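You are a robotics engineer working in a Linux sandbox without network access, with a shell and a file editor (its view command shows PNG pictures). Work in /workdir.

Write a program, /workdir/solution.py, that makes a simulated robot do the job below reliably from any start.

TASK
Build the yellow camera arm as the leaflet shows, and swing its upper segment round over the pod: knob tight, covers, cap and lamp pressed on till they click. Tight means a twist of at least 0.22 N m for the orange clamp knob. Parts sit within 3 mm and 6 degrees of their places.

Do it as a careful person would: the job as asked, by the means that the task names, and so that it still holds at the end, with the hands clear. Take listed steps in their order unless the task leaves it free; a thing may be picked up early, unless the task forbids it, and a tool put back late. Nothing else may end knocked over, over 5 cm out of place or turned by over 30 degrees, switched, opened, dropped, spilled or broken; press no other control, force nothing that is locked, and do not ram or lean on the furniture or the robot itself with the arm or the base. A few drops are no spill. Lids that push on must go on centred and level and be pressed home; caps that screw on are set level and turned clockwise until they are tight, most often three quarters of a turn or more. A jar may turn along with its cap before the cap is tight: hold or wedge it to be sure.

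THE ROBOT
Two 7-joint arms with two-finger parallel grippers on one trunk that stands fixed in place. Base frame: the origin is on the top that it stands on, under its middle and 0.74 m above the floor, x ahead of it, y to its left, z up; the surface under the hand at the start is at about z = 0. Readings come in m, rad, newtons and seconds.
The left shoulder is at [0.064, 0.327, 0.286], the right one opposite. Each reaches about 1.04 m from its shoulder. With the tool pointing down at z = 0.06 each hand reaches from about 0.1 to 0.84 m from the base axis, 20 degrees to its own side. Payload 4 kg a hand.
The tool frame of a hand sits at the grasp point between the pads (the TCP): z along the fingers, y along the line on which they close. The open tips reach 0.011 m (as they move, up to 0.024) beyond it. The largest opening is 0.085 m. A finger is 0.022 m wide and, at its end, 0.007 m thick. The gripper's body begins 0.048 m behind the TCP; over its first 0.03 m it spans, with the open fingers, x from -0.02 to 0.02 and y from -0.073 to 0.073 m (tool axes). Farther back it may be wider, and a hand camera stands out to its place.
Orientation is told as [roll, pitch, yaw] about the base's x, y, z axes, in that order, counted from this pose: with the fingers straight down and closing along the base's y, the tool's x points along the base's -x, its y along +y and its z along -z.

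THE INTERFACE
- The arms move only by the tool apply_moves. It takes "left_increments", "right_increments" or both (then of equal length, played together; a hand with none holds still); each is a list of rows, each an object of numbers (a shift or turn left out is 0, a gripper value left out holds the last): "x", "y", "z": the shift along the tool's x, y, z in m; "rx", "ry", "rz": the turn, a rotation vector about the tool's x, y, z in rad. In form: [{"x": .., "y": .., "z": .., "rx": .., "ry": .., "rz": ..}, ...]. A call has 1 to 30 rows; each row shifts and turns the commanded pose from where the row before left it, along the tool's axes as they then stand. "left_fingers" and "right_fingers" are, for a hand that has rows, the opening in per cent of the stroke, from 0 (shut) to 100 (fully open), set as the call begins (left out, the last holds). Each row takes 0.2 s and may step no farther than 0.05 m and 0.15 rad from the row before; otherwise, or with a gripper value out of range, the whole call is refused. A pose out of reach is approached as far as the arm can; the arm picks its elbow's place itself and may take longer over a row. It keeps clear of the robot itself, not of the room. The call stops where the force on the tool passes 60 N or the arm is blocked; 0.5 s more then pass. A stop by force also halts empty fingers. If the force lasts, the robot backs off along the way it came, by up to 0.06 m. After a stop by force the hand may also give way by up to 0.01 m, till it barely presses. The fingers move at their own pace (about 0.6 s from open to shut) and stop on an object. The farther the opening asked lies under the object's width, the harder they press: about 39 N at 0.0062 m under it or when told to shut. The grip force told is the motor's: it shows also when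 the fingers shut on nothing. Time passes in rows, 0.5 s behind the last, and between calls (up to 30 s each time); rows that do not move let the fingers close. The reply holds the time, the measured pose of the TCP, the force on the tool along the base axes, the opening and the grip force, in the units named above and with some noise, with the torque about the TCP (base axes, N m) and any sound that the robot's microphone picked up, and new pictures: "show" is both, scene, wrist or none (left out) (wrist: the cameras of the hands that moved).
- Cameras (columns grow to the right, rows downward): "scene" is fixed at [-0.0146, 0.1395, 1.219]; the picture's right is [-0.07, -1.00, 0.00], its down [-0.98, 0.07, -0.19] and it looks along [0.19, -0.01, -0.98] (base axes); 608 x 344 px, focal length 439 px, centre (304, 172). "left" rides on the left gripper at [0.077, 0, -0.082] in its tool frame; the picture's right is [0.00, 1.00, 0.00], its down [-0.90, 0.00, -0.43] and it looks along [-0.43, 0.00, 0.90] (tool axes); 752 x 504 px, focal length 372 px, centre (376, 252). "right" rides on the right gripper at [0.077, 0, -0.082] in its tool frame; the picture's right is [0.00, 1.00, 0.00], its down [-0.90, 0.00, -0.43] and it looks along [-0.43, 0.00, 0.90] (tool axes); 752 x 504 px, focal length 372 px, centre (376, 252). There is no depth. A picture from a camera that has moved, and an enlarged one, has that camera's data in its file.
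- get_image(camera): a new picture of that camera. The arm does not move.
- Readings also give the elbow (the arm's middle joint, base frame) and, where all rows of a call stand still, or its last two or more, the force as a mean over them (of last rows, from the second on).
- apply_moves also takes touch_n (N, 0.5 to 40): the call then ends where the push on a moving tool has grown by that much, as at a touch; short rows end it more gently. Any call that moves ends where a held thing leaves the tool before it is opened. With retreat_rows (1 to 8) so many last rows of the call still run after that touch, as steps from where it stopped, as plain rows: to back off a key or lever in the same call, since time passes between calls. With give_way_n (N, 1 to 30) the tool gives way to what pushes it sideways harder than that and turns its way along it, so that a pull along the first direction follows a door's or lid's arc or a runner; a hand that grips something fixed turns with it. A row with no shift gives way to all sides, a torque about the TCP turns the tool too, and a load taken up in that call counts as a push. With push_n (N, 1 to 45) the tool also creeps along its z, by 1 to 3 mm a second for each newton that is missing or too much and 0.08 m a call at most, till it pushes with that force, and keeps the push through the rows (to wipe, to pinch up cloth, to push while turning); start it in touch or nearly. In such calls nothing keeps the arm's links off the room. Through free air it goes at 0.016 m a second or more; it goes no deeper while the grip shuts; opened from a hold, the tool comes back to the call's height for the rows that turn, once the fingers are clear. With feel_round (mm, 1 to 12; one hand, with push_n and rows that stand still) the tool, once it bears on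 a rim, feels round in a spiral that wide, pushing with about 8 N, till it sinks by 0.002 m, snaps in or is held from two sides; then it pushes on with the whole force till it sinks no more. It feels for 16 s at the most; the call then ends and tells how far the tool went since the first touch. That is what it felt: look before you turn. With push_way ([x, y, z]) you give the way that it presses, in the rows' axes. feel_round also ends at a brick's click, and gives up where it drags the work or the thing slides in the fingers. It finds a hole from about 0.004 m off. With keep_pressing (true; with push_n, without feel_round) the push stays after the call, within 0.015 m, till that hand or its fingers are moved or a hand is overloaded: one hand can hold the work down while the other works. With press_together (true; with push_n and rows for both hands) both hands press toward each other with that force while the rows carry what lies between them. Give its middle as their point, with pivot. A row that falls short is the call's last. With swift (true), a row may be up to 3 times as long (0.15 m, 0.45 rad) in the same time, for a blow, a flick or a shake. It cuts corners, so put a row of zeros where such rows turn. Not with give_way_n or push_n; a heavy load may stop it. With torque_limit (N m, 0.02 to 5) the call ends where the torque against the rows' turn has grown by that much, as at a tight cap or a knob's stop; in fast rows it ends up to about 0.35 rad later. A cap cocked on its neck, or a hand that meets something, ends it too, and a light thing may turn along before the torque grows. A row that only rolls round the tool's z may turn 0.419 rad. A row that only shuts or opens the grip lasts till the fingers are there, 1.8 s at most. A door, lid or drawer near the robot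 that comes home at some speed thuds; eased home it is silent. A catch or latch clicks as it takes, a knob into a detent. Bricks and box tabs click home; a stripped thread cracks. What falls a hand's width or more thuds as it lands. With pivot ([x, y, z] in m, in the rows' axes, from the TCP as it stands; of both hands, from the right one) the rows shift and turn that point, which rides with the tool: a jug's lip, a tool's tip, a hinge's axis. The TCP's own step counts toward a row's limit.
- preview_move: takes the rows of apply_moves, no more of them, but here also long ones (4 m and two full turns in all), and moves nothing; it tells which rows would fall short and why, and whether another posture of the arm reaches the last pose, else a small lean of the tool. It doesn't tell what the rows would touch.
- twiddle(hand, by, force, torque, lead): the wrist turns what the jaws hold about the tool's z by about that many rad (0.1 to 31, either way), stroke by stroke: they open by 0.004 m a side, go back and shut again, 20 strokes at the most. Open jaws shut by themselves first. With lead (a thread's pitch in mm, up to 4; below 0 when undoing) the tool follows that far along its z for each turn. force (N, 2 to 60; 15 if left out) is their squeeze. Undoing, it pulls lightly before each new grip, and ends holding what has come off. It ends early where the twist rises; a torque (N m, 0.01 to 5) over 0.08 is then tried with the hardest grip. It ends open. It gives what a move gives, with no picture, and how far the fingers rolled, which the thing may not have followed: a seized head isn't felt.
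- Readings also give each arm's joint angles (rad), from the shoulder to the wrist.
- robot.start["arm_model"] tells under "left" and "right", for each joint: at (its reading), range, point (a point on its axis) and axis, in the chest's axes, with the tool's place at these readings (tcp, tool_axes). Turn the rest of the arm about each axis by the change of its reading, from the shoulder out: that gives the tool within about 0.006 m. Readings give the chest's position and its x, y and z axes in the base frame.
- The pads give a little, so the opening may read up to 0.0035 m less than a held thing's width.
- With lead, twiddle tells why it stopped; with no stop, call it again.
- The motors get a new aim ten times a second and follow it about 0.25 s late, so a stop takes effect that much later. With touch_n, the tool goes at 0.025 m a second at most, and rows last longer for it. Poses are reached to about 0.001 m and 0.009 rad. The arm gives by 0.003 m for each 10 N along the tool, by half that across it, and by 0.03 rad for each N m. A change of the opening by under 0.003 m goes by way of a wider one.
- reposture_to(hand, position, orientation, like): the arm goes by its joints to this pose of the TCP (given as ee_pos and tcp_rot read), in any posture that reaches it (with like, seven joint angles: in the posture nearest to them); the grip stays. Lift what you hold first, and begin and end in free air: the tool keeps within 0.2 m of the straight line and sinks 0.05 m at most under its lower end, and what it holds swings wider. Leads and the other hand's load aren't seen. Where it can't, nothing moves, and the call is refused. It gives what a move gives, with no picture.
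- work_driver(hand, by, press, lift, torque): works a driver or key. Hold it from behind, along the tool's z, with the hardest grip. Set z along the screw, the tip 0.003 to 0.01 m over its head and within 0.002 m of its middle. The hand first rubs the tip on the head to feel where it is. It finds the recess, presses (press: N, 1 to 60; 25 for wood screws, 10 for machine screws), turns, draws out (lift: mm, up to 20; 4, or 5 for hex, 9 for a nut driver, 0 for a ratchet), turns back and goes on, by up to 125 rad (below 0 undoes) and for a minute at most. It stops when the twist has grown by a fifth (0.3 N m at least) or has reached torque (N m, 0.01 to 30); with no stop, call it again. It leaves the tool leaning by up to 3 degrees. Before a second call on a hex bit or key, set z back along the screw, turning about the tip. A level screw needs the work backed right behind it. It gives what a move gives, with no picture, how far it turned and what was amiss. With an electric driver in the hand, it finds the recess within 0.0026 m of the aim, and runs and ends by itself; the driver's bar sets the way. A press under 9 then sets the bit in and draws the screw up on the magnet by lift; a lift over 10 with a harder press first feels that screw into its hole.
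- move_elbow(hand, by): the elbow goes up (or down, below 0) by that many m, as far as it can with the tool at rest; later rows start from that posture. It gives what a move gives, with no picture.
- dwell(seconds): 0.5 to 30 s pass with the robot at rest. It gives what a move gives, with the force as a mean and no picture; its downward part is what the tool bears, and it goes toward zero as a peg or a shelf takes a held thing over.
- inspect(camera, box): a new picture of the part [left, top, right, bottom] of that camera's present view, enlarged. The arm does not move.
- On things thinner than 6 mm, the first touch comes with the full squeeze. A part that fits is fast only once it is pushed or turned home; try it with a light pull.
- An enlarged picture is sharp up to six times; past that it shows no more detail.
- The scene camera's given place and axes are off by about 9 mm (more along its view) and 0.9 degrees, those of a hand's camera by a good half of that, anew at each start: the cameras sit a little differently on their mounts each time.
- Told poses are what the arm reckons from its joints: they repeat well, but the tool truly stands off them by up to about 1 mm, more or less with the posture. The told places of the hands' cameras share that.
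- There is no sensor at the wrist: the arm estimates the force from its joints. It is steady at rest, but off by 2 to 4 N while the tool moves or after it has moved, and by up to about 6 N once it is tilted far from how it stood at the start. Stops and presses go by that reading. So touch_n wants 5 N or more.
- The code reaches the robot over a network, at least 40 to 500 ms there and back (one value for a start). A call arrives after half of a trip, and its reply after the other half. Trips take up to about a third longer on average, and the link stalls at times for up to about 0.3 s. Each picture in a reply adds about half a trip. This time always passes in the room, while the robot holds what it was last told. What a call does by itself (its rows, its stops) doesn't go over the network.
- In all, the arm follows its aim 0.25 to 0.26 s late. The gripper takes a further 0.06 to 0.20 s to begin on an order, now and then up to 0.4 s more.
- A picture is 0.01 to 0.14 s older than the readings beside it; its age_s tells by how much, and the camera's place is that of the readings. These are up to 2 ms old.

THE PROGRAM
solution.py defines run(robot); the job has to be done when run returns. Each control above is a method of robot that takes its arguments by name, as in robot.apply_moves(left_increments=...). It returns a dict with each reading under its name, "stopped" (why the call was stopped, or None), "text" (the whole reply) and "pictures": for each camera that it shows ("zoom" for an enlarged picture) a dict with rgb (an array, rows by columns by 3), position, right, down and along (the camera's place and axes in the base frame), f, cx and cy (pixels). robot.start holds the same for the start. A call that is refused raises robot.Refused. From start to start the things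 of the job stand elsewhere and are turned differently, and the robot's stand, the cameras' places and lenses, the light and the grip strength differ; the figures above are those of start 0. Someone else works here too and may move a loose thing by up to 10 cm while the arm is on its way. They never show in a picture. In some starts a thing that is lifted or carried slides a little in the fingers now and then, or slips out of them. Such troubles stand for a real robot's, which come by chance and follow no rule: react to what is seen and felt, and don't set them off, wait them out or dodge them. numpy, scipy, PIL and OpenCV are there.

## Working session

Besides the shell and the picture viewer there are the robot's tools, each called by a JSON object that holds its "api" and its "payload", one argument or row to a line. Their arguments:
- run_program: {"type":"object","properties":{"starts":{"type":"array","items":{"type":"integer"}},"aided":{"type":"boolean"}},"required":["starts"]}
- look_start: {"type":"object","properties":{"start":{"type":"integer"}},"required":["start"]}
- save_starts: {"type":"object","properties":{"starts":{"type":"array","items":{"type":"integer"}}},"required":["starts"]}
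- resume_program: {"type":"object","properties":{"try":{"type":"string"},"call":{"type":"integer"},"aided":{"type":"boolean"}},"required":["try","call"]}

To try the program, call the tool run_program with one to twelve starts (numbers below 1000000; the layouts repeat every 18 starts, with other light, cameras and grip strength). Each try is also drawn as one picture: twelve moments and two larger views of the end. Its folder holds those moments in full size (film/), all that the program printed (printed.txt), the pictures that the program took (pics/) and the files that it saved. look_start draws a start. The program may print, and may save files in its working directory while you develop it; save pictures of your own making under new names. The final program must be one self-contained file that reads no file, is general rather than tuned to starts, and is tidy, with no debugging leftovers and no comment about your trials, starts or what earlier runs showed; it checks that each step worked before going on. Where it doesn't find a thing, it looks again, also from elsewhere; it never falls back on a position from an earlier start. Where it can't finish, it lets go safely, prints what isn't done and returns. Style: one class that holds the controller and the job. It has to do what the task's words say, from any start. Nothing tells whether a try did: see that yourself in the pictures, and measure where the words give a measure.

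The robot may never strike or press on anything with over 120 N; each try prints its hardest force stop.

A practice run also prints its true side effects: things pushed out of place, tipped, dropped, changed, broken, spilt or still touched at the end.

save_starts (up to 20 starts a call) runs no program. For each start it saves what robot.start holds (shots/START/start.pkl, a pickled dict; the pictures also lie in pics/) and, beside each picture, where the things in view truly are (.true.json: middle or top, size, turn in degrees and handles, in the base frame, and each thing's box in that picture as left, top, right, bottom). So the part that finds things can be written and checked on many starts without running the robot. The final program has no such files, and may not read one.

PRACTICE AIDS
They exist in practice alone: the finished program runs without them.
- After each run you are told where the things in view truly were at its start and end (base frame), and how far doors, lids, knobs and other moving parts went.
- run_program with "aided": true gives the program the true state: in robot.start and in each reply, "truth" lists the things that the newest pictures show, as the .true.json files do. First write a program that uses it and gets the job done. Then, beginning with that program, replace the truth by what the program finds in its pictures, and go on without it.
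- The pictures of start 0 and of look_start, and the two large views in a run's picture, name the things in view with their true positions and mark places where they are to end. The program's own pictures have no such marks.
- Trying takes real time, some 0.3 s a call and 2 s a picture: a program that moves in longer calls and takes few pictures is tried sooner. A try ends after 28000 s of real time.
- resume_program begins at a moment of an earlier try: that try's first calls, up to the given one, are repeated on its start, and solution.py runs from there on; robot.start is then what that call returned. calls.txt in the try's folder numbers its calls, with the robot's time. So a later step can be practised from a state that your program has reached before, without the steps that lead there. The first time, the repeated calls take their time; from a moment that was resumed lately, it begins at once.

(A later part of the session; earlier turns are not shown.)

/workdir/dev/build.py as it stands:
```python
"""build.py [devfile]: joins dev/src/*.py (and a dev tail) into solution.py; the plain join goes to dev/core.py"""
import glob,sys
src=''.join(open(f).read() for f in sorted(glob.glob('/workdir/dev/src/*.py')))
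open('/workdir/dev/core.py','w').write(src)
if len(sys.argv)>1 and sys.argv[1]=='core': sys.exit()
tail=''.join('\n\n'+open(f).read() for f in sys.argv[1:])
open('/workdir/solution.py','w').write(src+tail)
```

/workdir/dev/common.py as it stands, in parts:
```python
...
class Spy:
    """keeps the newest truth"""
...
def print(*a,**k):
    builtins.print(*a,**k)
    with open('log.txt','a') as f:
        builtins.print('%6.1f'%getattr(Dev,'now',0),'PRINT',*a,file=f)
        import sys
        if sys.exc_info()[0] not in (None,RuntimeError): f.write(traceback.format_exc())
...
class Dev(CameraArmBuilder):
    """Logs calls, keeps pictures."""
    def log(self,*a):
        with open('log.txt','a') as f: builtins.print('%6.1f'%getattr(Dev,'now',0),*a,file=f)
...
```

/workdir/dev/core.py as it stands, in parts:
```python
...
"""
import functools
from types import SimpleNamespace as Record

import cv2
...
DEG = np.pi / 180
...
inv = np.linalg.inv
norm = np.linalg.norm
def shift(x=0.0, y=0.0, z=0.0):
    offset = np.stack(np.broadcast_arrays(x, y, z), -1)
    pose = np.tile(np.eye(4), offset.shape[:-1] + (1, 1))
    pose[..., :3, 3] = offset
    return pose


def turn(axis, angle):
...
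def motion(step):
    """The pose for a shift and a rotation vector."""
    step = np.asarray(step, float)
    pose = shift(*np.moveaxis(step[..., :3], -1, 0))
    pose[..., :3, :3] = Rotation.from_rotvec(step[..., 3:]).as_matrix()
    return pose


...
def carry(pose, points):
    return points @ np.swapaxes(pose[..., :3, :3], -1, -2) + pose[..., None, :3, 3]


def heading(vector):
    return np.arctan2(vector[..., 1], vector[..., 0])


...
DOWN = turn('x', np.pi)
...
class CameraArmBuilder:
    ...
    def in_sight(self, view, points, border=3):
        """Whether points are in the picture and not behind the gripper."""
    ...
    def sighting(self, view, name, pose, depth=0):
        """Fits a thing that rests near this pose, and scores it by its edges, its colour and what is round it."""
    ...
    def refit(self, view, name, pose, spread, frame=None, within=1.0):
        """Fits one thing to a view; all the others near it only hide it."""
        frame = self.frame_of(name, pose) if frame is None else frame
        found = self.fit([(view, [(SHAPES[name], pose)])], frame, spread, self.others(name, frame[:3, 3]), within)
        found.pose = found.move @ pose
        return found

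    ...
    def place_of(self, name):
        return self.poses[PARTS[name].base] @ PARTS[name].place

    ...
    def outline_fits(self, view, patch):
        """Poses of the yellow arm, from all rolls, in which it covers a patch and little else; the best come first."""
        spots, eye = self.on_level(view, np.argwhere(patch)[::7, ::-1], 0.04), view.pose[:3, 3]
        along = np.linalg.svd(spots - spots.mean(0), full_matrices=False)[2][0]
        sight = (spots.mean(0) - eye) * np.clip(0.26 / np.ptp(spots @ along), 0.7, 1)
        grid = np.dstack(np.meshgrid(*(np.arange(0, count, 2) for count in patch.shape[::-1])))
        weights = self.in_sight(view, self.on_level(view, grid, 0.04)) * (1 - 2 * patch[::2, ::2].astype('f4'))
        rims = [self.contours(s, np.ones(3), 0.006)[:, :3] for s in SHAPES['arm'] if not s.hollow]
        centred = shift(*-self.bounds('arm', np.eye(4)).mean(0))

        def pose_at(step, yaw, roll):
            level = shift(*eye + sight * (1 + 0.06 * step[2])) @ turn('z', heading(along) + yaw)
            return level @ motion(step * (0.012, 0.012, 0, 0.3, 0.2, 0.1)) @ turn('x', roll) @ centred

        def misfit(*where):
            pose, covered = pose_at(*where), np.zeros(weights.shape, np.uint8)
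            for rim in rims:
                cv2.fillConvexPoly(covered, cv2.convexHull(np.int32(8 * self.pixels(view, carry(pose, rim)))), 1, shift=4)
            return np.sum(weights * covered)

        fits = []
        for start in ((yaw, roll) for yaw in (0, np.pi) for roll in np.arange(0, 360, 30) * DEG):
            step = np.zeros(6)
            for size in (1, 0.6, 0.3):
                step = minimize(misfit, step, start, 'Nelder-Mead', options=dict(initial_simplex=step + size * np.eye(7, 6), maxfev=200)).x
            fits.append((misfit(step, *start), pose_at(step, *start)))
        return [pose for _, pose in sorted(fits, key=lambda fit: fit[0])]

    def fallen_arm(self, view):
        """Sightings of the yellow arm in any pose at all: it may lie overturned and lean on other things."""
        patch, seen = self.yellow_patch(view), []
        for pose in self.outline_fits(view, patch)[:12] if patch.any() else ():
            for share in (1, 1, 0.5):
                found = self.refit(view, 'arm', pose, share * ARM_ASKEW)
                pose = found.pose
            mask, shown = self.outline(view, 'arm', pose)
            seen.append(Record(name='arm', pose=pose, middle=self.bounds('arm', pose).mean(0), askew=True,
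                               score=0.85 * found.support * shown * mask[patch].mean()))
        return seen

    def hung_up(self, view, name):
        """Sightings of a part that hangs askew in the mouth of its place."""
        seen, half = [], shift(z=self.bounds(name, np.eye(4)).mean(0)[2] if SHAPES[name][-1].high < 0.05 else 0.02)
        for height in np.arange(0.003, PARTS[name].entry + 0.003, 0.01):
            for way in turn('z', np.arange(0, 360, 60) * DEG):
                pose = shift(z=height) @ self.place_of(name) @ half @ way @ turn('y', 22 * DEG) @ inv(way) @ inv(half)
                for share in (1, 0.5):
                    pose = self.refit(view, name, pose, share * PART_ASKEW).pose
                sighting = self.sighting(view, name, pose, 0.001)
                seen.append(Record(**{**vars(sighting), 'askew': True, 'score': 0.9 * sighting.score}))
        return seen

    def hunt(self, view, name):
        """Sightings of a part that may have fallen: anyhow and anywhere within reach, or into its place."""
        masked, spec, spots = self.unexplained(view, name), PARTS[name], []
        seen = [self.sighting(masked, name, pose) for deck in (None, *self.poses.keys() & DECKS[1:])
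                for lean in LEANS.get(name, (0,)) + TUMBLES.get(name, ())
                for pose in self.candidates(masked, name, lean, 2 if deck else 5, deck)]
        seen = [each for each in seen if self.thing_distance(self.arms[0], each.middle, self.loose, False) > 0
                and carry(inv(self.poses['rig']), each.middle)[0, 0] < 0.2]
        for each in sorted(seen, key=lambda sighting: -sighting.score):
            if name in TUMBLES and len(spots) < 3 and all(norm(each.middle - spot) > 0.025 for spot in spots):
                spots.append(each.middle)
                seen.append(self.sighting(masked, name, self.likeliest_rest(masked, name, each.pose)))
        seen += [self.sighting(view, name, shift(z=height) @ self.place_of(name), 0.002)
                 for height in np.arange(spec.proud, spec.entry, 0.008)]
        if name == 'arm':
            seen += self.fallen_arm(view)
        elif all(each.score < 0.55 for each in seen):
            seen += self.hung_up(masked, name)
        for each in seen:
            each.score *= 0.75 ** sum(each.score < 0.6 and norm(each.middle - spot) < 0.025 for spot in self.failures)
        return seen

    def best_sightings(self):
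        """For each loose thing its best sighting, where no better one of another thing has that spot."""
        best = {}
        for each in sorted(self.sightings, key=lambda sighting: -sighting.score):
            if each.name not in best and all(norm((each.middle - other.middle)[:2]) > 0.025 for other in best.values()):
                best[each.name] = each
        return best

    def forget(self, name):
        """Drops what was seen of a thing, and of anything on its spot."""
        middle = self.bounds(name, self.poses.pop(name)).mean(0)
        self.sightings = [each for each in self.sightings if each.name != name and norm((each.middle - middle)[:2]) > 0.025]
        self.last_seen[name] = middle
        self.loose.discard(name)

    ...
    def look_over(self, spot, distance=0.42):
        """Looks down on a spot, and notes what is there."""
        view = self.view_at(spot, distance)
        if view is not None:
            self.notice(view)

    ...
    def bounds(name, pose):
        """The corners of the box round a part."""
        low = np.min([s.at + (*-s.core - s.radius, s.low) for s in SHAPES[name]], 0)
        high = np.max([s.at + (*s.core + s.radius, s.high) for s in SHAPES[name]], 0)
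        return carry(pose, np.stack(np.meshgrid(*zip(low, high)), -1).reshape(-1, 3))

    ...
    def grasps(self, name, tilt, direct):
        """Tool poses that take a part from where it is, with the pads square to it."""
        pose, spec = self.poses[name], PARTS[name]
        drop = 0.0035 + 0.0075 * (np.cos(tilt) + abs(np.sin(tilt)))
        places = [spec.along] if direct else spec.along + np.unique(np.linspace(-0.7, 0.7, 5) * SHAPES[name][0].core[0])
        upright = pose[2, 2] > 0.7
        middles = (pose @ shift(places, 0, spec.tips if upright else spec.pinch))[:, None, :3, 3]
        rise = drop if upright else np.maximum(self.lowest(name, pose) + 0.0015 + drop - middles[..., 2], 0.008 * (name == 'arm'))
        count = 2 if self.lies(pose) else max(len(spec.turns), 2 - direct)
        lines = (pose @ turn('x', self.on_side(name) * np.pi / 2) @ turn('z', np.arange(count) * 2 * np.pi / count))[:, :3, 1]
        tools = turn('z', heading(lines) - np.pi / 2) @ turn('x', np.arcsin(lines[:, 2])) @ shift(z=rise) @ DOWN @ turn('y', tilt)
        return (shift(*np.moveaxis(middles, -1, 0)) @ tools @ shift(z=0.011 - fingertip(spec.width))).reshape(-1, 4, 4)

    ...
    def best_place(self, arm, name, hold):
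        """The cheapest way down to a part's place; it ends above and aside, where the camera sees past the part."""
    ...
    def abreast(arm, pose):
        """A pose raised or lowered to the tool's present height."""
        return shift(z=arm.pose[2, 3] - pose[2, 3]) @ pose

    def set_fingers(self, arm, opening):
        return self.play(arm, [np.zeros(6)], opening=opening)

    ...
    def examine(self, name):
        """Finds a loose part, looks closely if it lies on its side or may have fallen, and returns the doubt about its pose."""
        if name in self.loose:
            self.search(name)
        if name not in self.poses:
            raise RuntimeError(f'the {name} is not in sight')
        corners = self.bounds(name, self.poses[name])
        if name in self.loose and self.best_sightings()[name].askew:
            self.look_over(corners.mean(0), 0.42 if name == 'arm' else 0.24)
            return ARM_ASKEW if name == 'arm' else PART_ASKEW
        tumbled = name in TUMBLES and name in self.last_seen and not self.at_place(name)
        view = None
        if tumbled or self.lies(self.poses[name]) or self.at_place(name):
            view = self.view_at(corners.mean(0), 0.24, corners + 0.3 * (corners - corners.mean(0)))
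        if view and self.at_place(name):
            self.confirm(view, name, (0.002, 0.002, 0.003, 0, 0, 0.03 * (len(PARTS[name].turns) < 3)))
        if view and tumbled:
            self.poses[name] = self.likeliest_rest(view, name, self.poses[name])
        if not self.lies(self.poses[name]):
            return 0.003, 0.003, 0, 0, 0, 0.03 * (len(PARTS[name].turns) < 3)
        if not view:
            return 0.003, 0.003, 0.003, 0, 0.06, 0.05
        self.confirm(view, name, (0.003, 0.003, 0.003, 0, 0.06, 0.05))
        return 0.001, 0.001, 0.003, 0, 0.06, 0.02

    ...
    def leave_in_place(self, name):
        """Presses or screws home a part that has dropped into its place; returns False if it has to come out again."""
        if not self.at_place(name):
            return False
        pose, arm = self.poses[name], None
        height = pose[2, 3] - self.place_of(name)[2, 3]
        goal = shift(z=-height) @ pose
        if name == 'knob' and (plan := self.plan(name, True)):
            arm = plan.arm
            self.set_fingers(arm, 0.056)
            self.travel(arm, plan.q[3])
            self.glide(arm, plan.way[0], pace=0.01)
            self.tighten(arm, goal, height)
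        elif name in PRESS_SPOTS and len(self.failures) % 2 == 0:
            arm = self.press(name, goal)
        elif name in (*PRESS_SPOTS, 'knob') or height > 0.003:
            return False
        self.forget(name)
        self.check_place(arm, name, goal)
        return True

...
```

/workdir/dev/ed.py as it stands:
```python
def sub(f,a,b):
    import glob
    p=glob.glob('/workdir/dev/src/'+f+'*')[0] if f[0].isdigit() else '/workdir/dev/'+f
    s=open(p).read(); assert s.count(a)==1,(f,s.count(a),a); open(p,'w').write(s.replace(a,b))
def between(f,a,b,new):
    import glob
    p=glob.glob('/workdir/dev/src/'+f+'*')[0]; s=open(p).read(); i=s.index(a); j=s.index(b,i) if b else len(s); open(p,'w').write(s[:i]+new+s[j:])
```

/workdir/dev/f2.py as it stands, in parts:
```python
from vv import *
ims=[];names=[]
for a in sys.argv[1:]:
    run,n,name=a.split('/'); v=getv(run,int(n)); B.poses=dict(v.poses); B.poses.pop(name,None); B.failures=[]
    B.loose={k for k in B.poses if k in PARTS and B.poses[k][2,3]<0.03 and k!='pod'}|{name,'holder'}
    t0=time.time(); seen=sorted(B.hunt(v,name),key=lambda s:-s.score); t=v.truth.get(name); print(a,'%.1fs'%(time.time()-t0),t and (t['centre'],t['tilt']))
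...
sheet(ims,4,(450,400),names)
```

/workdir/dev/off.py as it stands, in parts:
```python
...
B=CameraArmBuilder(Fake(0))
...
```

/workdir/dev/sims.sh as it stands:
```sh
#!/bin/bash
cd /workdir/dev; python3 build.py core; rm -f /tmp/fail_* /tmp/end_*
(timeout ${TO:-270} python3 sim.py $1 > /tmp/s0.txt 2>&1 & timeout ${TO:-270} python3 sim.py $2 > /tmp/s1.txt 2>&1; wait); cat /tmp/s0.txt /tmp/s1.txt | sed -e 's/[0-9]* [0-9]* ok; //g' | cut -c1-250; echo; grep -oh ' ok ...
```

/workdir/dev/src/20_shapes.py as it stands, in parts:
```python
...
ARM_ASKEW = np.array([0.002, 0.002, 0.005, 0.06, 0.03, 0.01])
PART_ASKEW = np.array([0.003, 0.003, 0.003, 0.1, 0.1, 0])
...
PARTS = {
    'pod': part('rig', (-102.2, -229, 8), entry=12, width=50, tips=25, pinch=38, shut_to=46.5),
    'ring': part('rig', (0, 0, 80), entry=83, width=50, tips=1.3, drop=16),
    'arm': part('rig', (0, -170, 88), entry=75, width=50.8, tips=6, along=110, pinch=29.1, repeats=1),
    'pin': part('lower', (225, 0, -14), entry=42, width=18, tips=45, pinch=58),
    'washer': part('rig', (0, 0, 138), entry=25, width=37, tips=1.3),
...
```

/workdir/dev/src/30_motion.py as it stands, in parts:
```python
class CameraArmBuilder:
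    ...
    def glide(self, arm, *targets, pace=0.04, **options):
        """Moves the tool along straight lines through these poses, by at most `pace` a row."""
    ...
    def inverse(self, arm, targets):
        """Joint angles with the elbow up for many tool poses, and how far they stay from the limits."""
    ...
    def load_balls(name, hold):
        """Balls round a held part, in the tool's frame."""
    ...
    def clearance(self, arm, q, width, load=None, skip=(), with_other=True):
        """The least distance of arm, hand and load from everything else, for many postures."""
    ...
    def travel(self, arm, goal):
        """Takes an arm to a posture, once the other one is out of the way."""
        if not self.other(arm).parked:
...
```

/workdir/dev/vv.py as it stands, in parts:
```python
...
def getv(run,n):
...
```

View /workdir/dev/t.png

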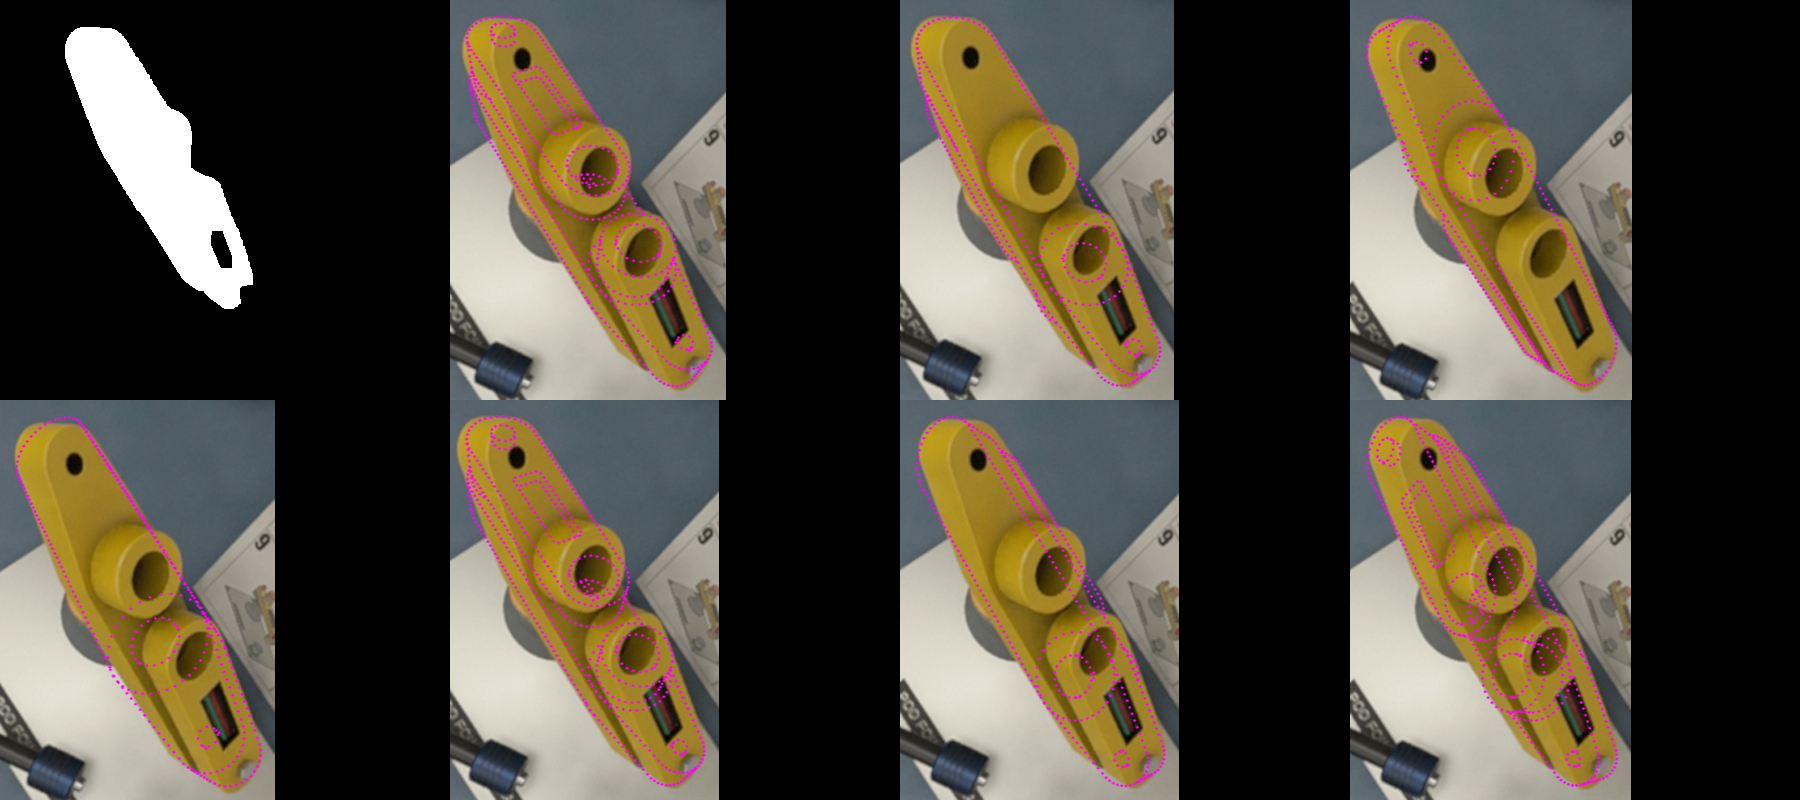

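```bash
cd /workdir/dev; cat > e6.py <<'E'
from ed import *
sub('50','''"""Poses of the yellow arm, from all rolls, in which''','''"""Poses of the yellow arm, tried from all sides, in which''')
sub('50','''        sight = (spots.mean(0) - eye) * np.clip(0.26 / np.ptp(spots @ along), 0.7, 1)
''','''        sight, nearness = spots.mean(0) - eye, 0.26 / np.ptp(spots @ along)
''')
sub('50','''        def pose_at(step, yaw, roll):
            level = shift(*eye + sight * (1 + 0.06 * step[2])) @ turn('z', heading(along) + yaw)
            return level @ motion(''','''        def pose_at(step, yaw, pitch, roll):
            middle = eye + sight * (np.clip(nearness * np.cos(pitch), 0.7, 1) + 0.06 * step[2])
            return shift(*middle) @ turn('z', heading(along) + yaw) @ turn('y', pitch) @ motion(''')
sub('50',"for start in ((yaw, roll) for yaw in (0, np.pi) for roll in np.arange(0, 360, 30) * DEG):","for start in itertools.product((0, np.pi), (0, 35 * DEG, -35 * DEG), np.arange(0, 360, 30) * DEG):")
sub('50',"for size in (1, 0.6, 0.3):","for size in (1, 0.5):")
sub('50',"patch)[:12]","patch)[:16]")
sub('10',"import functools\n","import functools\nimport itertools\n")
between('50','    def hung_up(','    def hunt(','''    def hung_up(self, view, name):
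        """Sightings of a part that hangs askew in the mouth of its place, or lies across it."""
        seen, half = [], shift(z=min(self.bounds(name, np.eye(4)).mean(0)[2], 0.022))
        tilts = [turn('z', way * DEG) @ turn('y', lean * DEG) @ turn('z', -way * DEG)
                 for lean, step in ((22, 60), (55, 30))[:1 + (name == 'pod')] for way in range(0, 360, step)]
        for height, tilt in itertools.product(np.arange(0.003, PARTS[name].entry + 0.003, 0.01), tilts):
            pose = shift(z=height) @ self.place_of(name) @ half @ tilt @ inv(half)
            for share in (1, 0.5):
                pose = self.refit(view, name, pose, share * PART_ASKEW).pose
            seen.append(Record(**{**vars(self.sighting(view, name, pose, 0.001)), 'askew': True}))
        return seen

''')
sub('50',"self.hung_up(masked, name)","self.hung_up(view, name)")
sub('60','''        tools = turn('z', heading(lines) - np.pi / 2) @ turn('x', np.arcsin(lines[:, 2])) @ shift(z=rise) @ DOWN @ turn('y', tilt)
''','''        frames = turn('z', heading(lines) - np.pi / 2) @ turn('x', np.arcsin(lines[:, 2]))
        slopes = np.arctan((frames[:, :, 2] @ pose[:, 0]) / (frames[:, :, 0] @ pose[:, 0])) if name == 'arm' else 0
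        tools = frames @ turn('y', -slopes) @ shift(z=rise) @ DOWN @ turn('y', tilt)
''')
E
python3 e6.py; python3 build.py core; python3 f2.py 024_start23/42/ring 024_start30/17/pod 024_start30/18/pod 024_start33/17/arm 024_start30/17/arm 024_start39/18/arm 025_start113/15/arm 025_start113/16/arm
```

```text
024_start23/42/ring 3.1s ([0.2, 0.324, 0.135], 36)
   0.63 True [-1.15 -0.48  0.75] tilt 36
   0.53 True [ 0.74 -5.6   9.77] tilt 37
   0.45 True [-0.66 -4.33  1.21] tilt 26
024_start30/17/pod 4.5s ([0.344, -0.057, 0.035], 62)
   0.47 True [-0.9   1.09  3.06] tilt 64
   0.46 True [-0.64 -0.52 -4.28] tilt 63
   0.36 True [-0.41  3.39  5.75] tilt 58
024_start30/18/pod 4.4s ([0.344, -0.057, 0.035], 62)
   0.48 True [-6.68  0.06 -5.5 ] tilt 30
   0.46 True [-0.55  0.75 -0.68] tilt 63
   0.46 True [ 0.66 -0.17 -4.4 ] tilt 62
024_start33/17/arm 10.5s ([0.458, 0.211, 0.12], 50)
   0.61 True [ 3.36 -3.28  6.74] tilt 49
   0.35 True [ 1.5  30.83 23.03] tilt 150
   0.34 True [-3.06 36.38 10.84] tilt 151
024_start30/17/arm 10.5s ([0.288, 0.078, 0.031], 95)
   0.73 True [-4.75  6.05  0.45] tilt 95
   0.73 True [-4.6   6.27  0.48] tilt 95
   0.73 True [-4.64  6.22  0.45] tilt 95
024_start39/18/arm 10.4s ([0.341, -0.026, 0.045], 177)
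   0.61 True [-2.91  0.72 -5.43] tilt 173
   0.60 True [ -6.61  -0.91 -11.68] tilt 173
   0.60 True [-5.62 -2.96 -3.99] tilt 164
025_start113/15/arm 10.2s ([0.042, 0.094, 0.04], 78)
   0.72 True [1.99 6.17 2.42] tilt 79
   0.72 True [1.97 6.18 2.4 ] tilt 79
   0.71 True [1.99 6.19 2.48] tilt 79
025_start113/16/arm 10.3s ([0.042, 0.094, 0.04], 78)
   0.69 True [1.63 7.01 4.6 ] tilt 79
   0.65 True [-0.09  8.92 11.23] tilt 79
   0.62 True [4.7  6.5  9.83] tilt 78
```

```bash
cd /workdir/dev; cat > e7.py <<'E'
from ed import *
sub('50','''        if name == 'arm':
            seen += self.fallen_arm(view)
        elif all(each.score < 0.55 for each in seen):
            seen += self.hung_up(view, name)
''','''        if all(each.score < 0.6 for each in seen):
            seen += self.fallen_arm(view) if name == 'arm' else self.hung_up(view, name)
''')
E
python3 e7.py; python3 build.py core; cat > f4.py <<'E'
"""phantom scores of hung_up at empty places, over views where the place shows"""
from vv import *
from multiprocessing import Pool
jobs=[]
for f in sorted(glob.glob('/workdir/runs/02[345]*/log.txt')):
    run=f.split('/')[-2]; L=open(f).read().split('\n'); cur=None; k=0
    for i,l in enumerate(L):
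        w=l.split()
        if len(w)<3: continue
        if w[1]=='=====' and w[2]!=cur: cur=w[2]; k=0
        if w[1]=='VIEW' and cur in PARTS and cur!='arm' and 'SEEN' in L[i+1] and k<2: k+=1; jobs.append((run,int(w[2]),cur))
def f(j):
    run,n,name=j; v=getv(run,n); B.poses=dict(v.poses); B.poses.pop(name,None); t=v.truth.get(name)
    if PARTS[name].base not in B.poses or not B.in_sight(v,B.place_of(name)[None,:3,3],30)[0]: return
    near=t and norm((t['centre']-B.place_of(name)[:3,3])[:2])<0.03
    s=max(B.hung_up(v,name),key=lambda s:s.score)
    up=max(B.sighting(v,name,shift(z=h)@B.place_of(name),0.002).score for h in np.arange(PARTS[name].proud,PARTS[name].entry,0.008))
    return name,near,round(s.score,2),round(up,2),round(np.arccos(min(1,s.pose[2,2]))/DEG),run[1:3]+run[9:],n
with Pool(2) as p: R=[r for r in p.imap(f,jobs) if r]
for name in PARTS:
    for near in (0,1):
        rows=sorted([r for r in R if r[0]==name and bool(r[1])==near],key=lambda r:-r[2])
        if rows: print(name,'NEAR' if near else '',len(rows),' '.join('%.2f/%.2f@%d(%s/%d)'%r[2:] for r in rows[:4]))
E
time python3 f4.py
```

```text
pod  12 0.38/0.00@71(25115/7) 0.36/0.00@54(2444/7) 0.33/0.00@48(2423/8) 0.33/0.00@56(2444/11)
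pod NEAR 2 0.61/0.58@9(2425/8) 0.52/0.53@12(2425/7)
ring  5 0.00/0.00@18(2420/11) 0.00/0.00@5(2430/10) 0.00/0.00@18(2430/12) 0.00/0.00@19(2433/12)
ring NEAR 2 0.63/0.26@36(2423/42) 0.57/0.62@20(2439/14)
pin  3 0.00/0.00@22(2324/18) 0.00/0.00@17(2425/19) 0.00/0.00@24(25114/18)
pin NEAR 1 0.65/0.66@9(2420/20)
washer  1 0.21/0.20@18(2427/27)
knob  4 0.00/0.00@20(2326/31) 0.00/0.00@14(2420/30) 0.00/0.00@18(2437/38) 0.00/0.00@20(2437/39)
cap  1 0.06/0.02@24(2354/65)
cap NEAR 1 0.77/0.83@20(2427/36)
short  3 0.12/0.09@21(2319/39) 0.12/0.11@23(2319/40) 0.10/0.07@17(2425/38)
short NEAR 2 0.92/0.90@5(2354/73) 0.90/0.84@6(2354/72)
long  3 0.13/0.11@18(2427/45) 0.12/0.11@20(2427/43) 0.04/0.03@5(2328/34)
long NEAR 2 0.60/0.42@24(2425/44) 0.50/0.36@26(2425/45)
camera  2 0.00/0.00@17(2425/56) 0.00/0.00@29(2425/57)
real	0m36.307s
user	1m7.669s
sys	0m2.242s
```

```bash
cd /workdir/dev; cat > e8.py <<'E'
from ed import *
sub('50','''            seen.append(Record(**{**vars(self.sighting(view, name, pose, 0.001)), 'askew': True}))
''','''            seen.append(self.sighting(view, name, pose, 0.001))
            seen[-1].askew, seen[-1].score = True, 0.9 * seen[-1].score
''')
between('60',"        corners = self.bounds(name, self.poses[name])\n        if name in self.loose and","        tumbled =",'''        if self.askew(name):
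            self.look_over(self.best_sightings()[name].middle, 0.42 if name == 'arm' else 0.24)
        if self.askew(name):
            return ARM_ASKEW if name == 'arm' else PART_ASKEW
        corners = self.bounds(name, self.poses[name])
''')
sub('50','''    def forget(self, name):
''','''    def askew(self, name):
        """Whether a thing was seen in none of its usual rests."""
        return name in self.loose and self.best_sightings()[name].askew

    def forget(self, name):
''')
sub('70','''        pose, arm = self.poses[name], None
        height = pose[2, 3] - self.place_of(name)[2, 3]
        goal = shift(z=-height) @ pose
''','''        *aside, height = (self.poses[name] - self.place_of(name))[:3, 3]
        goal, arm = shift(*aside) @ self.place_of(name), None
''')
E
python3 e8.py; python3 build.py core; STOP=arm TO=200 ./sims.sh "0" "1"; cat > t_a.py <<'E'
class Dropper(Dev):
    def put(self,arm):
        name=arm.held; rng=self.rng
        if name not in self.dropped:
            self.dropped.add(name)
            if name=='arm' or name=='ring' and rng.random()<0.4:
                place=self.best_place(arm,name,arm.hold)
                if place.cost<np.inf:
                    self.travel(arm,place.q[-1]); mode=rng.choice(['look','above','mid','mid','mid']) if name=='arm' else 'above'
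                    if mode=='above': self.glide(arm,self.abreast(arm,place.way[0]),shift(*rng.uniform(-0.004,0.004,2))@place.way[3],pace=0.015)
                    if mode=='mid':
                        for _ in range(20):
                            T=shift(*rng.uniform(-0.12,0.12,2),0.02)@arm.pose; q,sl=self.inverse(arm,T[None])
                            if sl[0]>0.1 and self.clearance(arm,q,arm.width,self.load_balls(name,arm.hold))[0]>0.02 and carry(inv(self.poses['rig']),T[:3,3])[0,0]<0.03:
                                self.travel(arm,q[0]); break
                    print('DROP',name,mode)
                    self.set_fingers(arm,PARTS[name].width+0.03)
        return super().put(arm)
    def search(self,name):
        if Dev.now>900: self.to_do=['']; raise SystemExit
        return super().search(name)
def run(robot):
    b=Dropper(Spy(robot)); b.dropped=set(); b.rng=np.random.default_rng(int(robot.start['pictures']['left']['rgb'].sum())); b.to_do=b.to_do[:3]
    try: b.run()
    except BaseException as e:
        print('FAILED',repr(e)); b.log(traceback.format_exc())
    b.log('CPU %.0f'%time.process_time())
E
python3 build.py common.py t_a.py
```

```text
24
```

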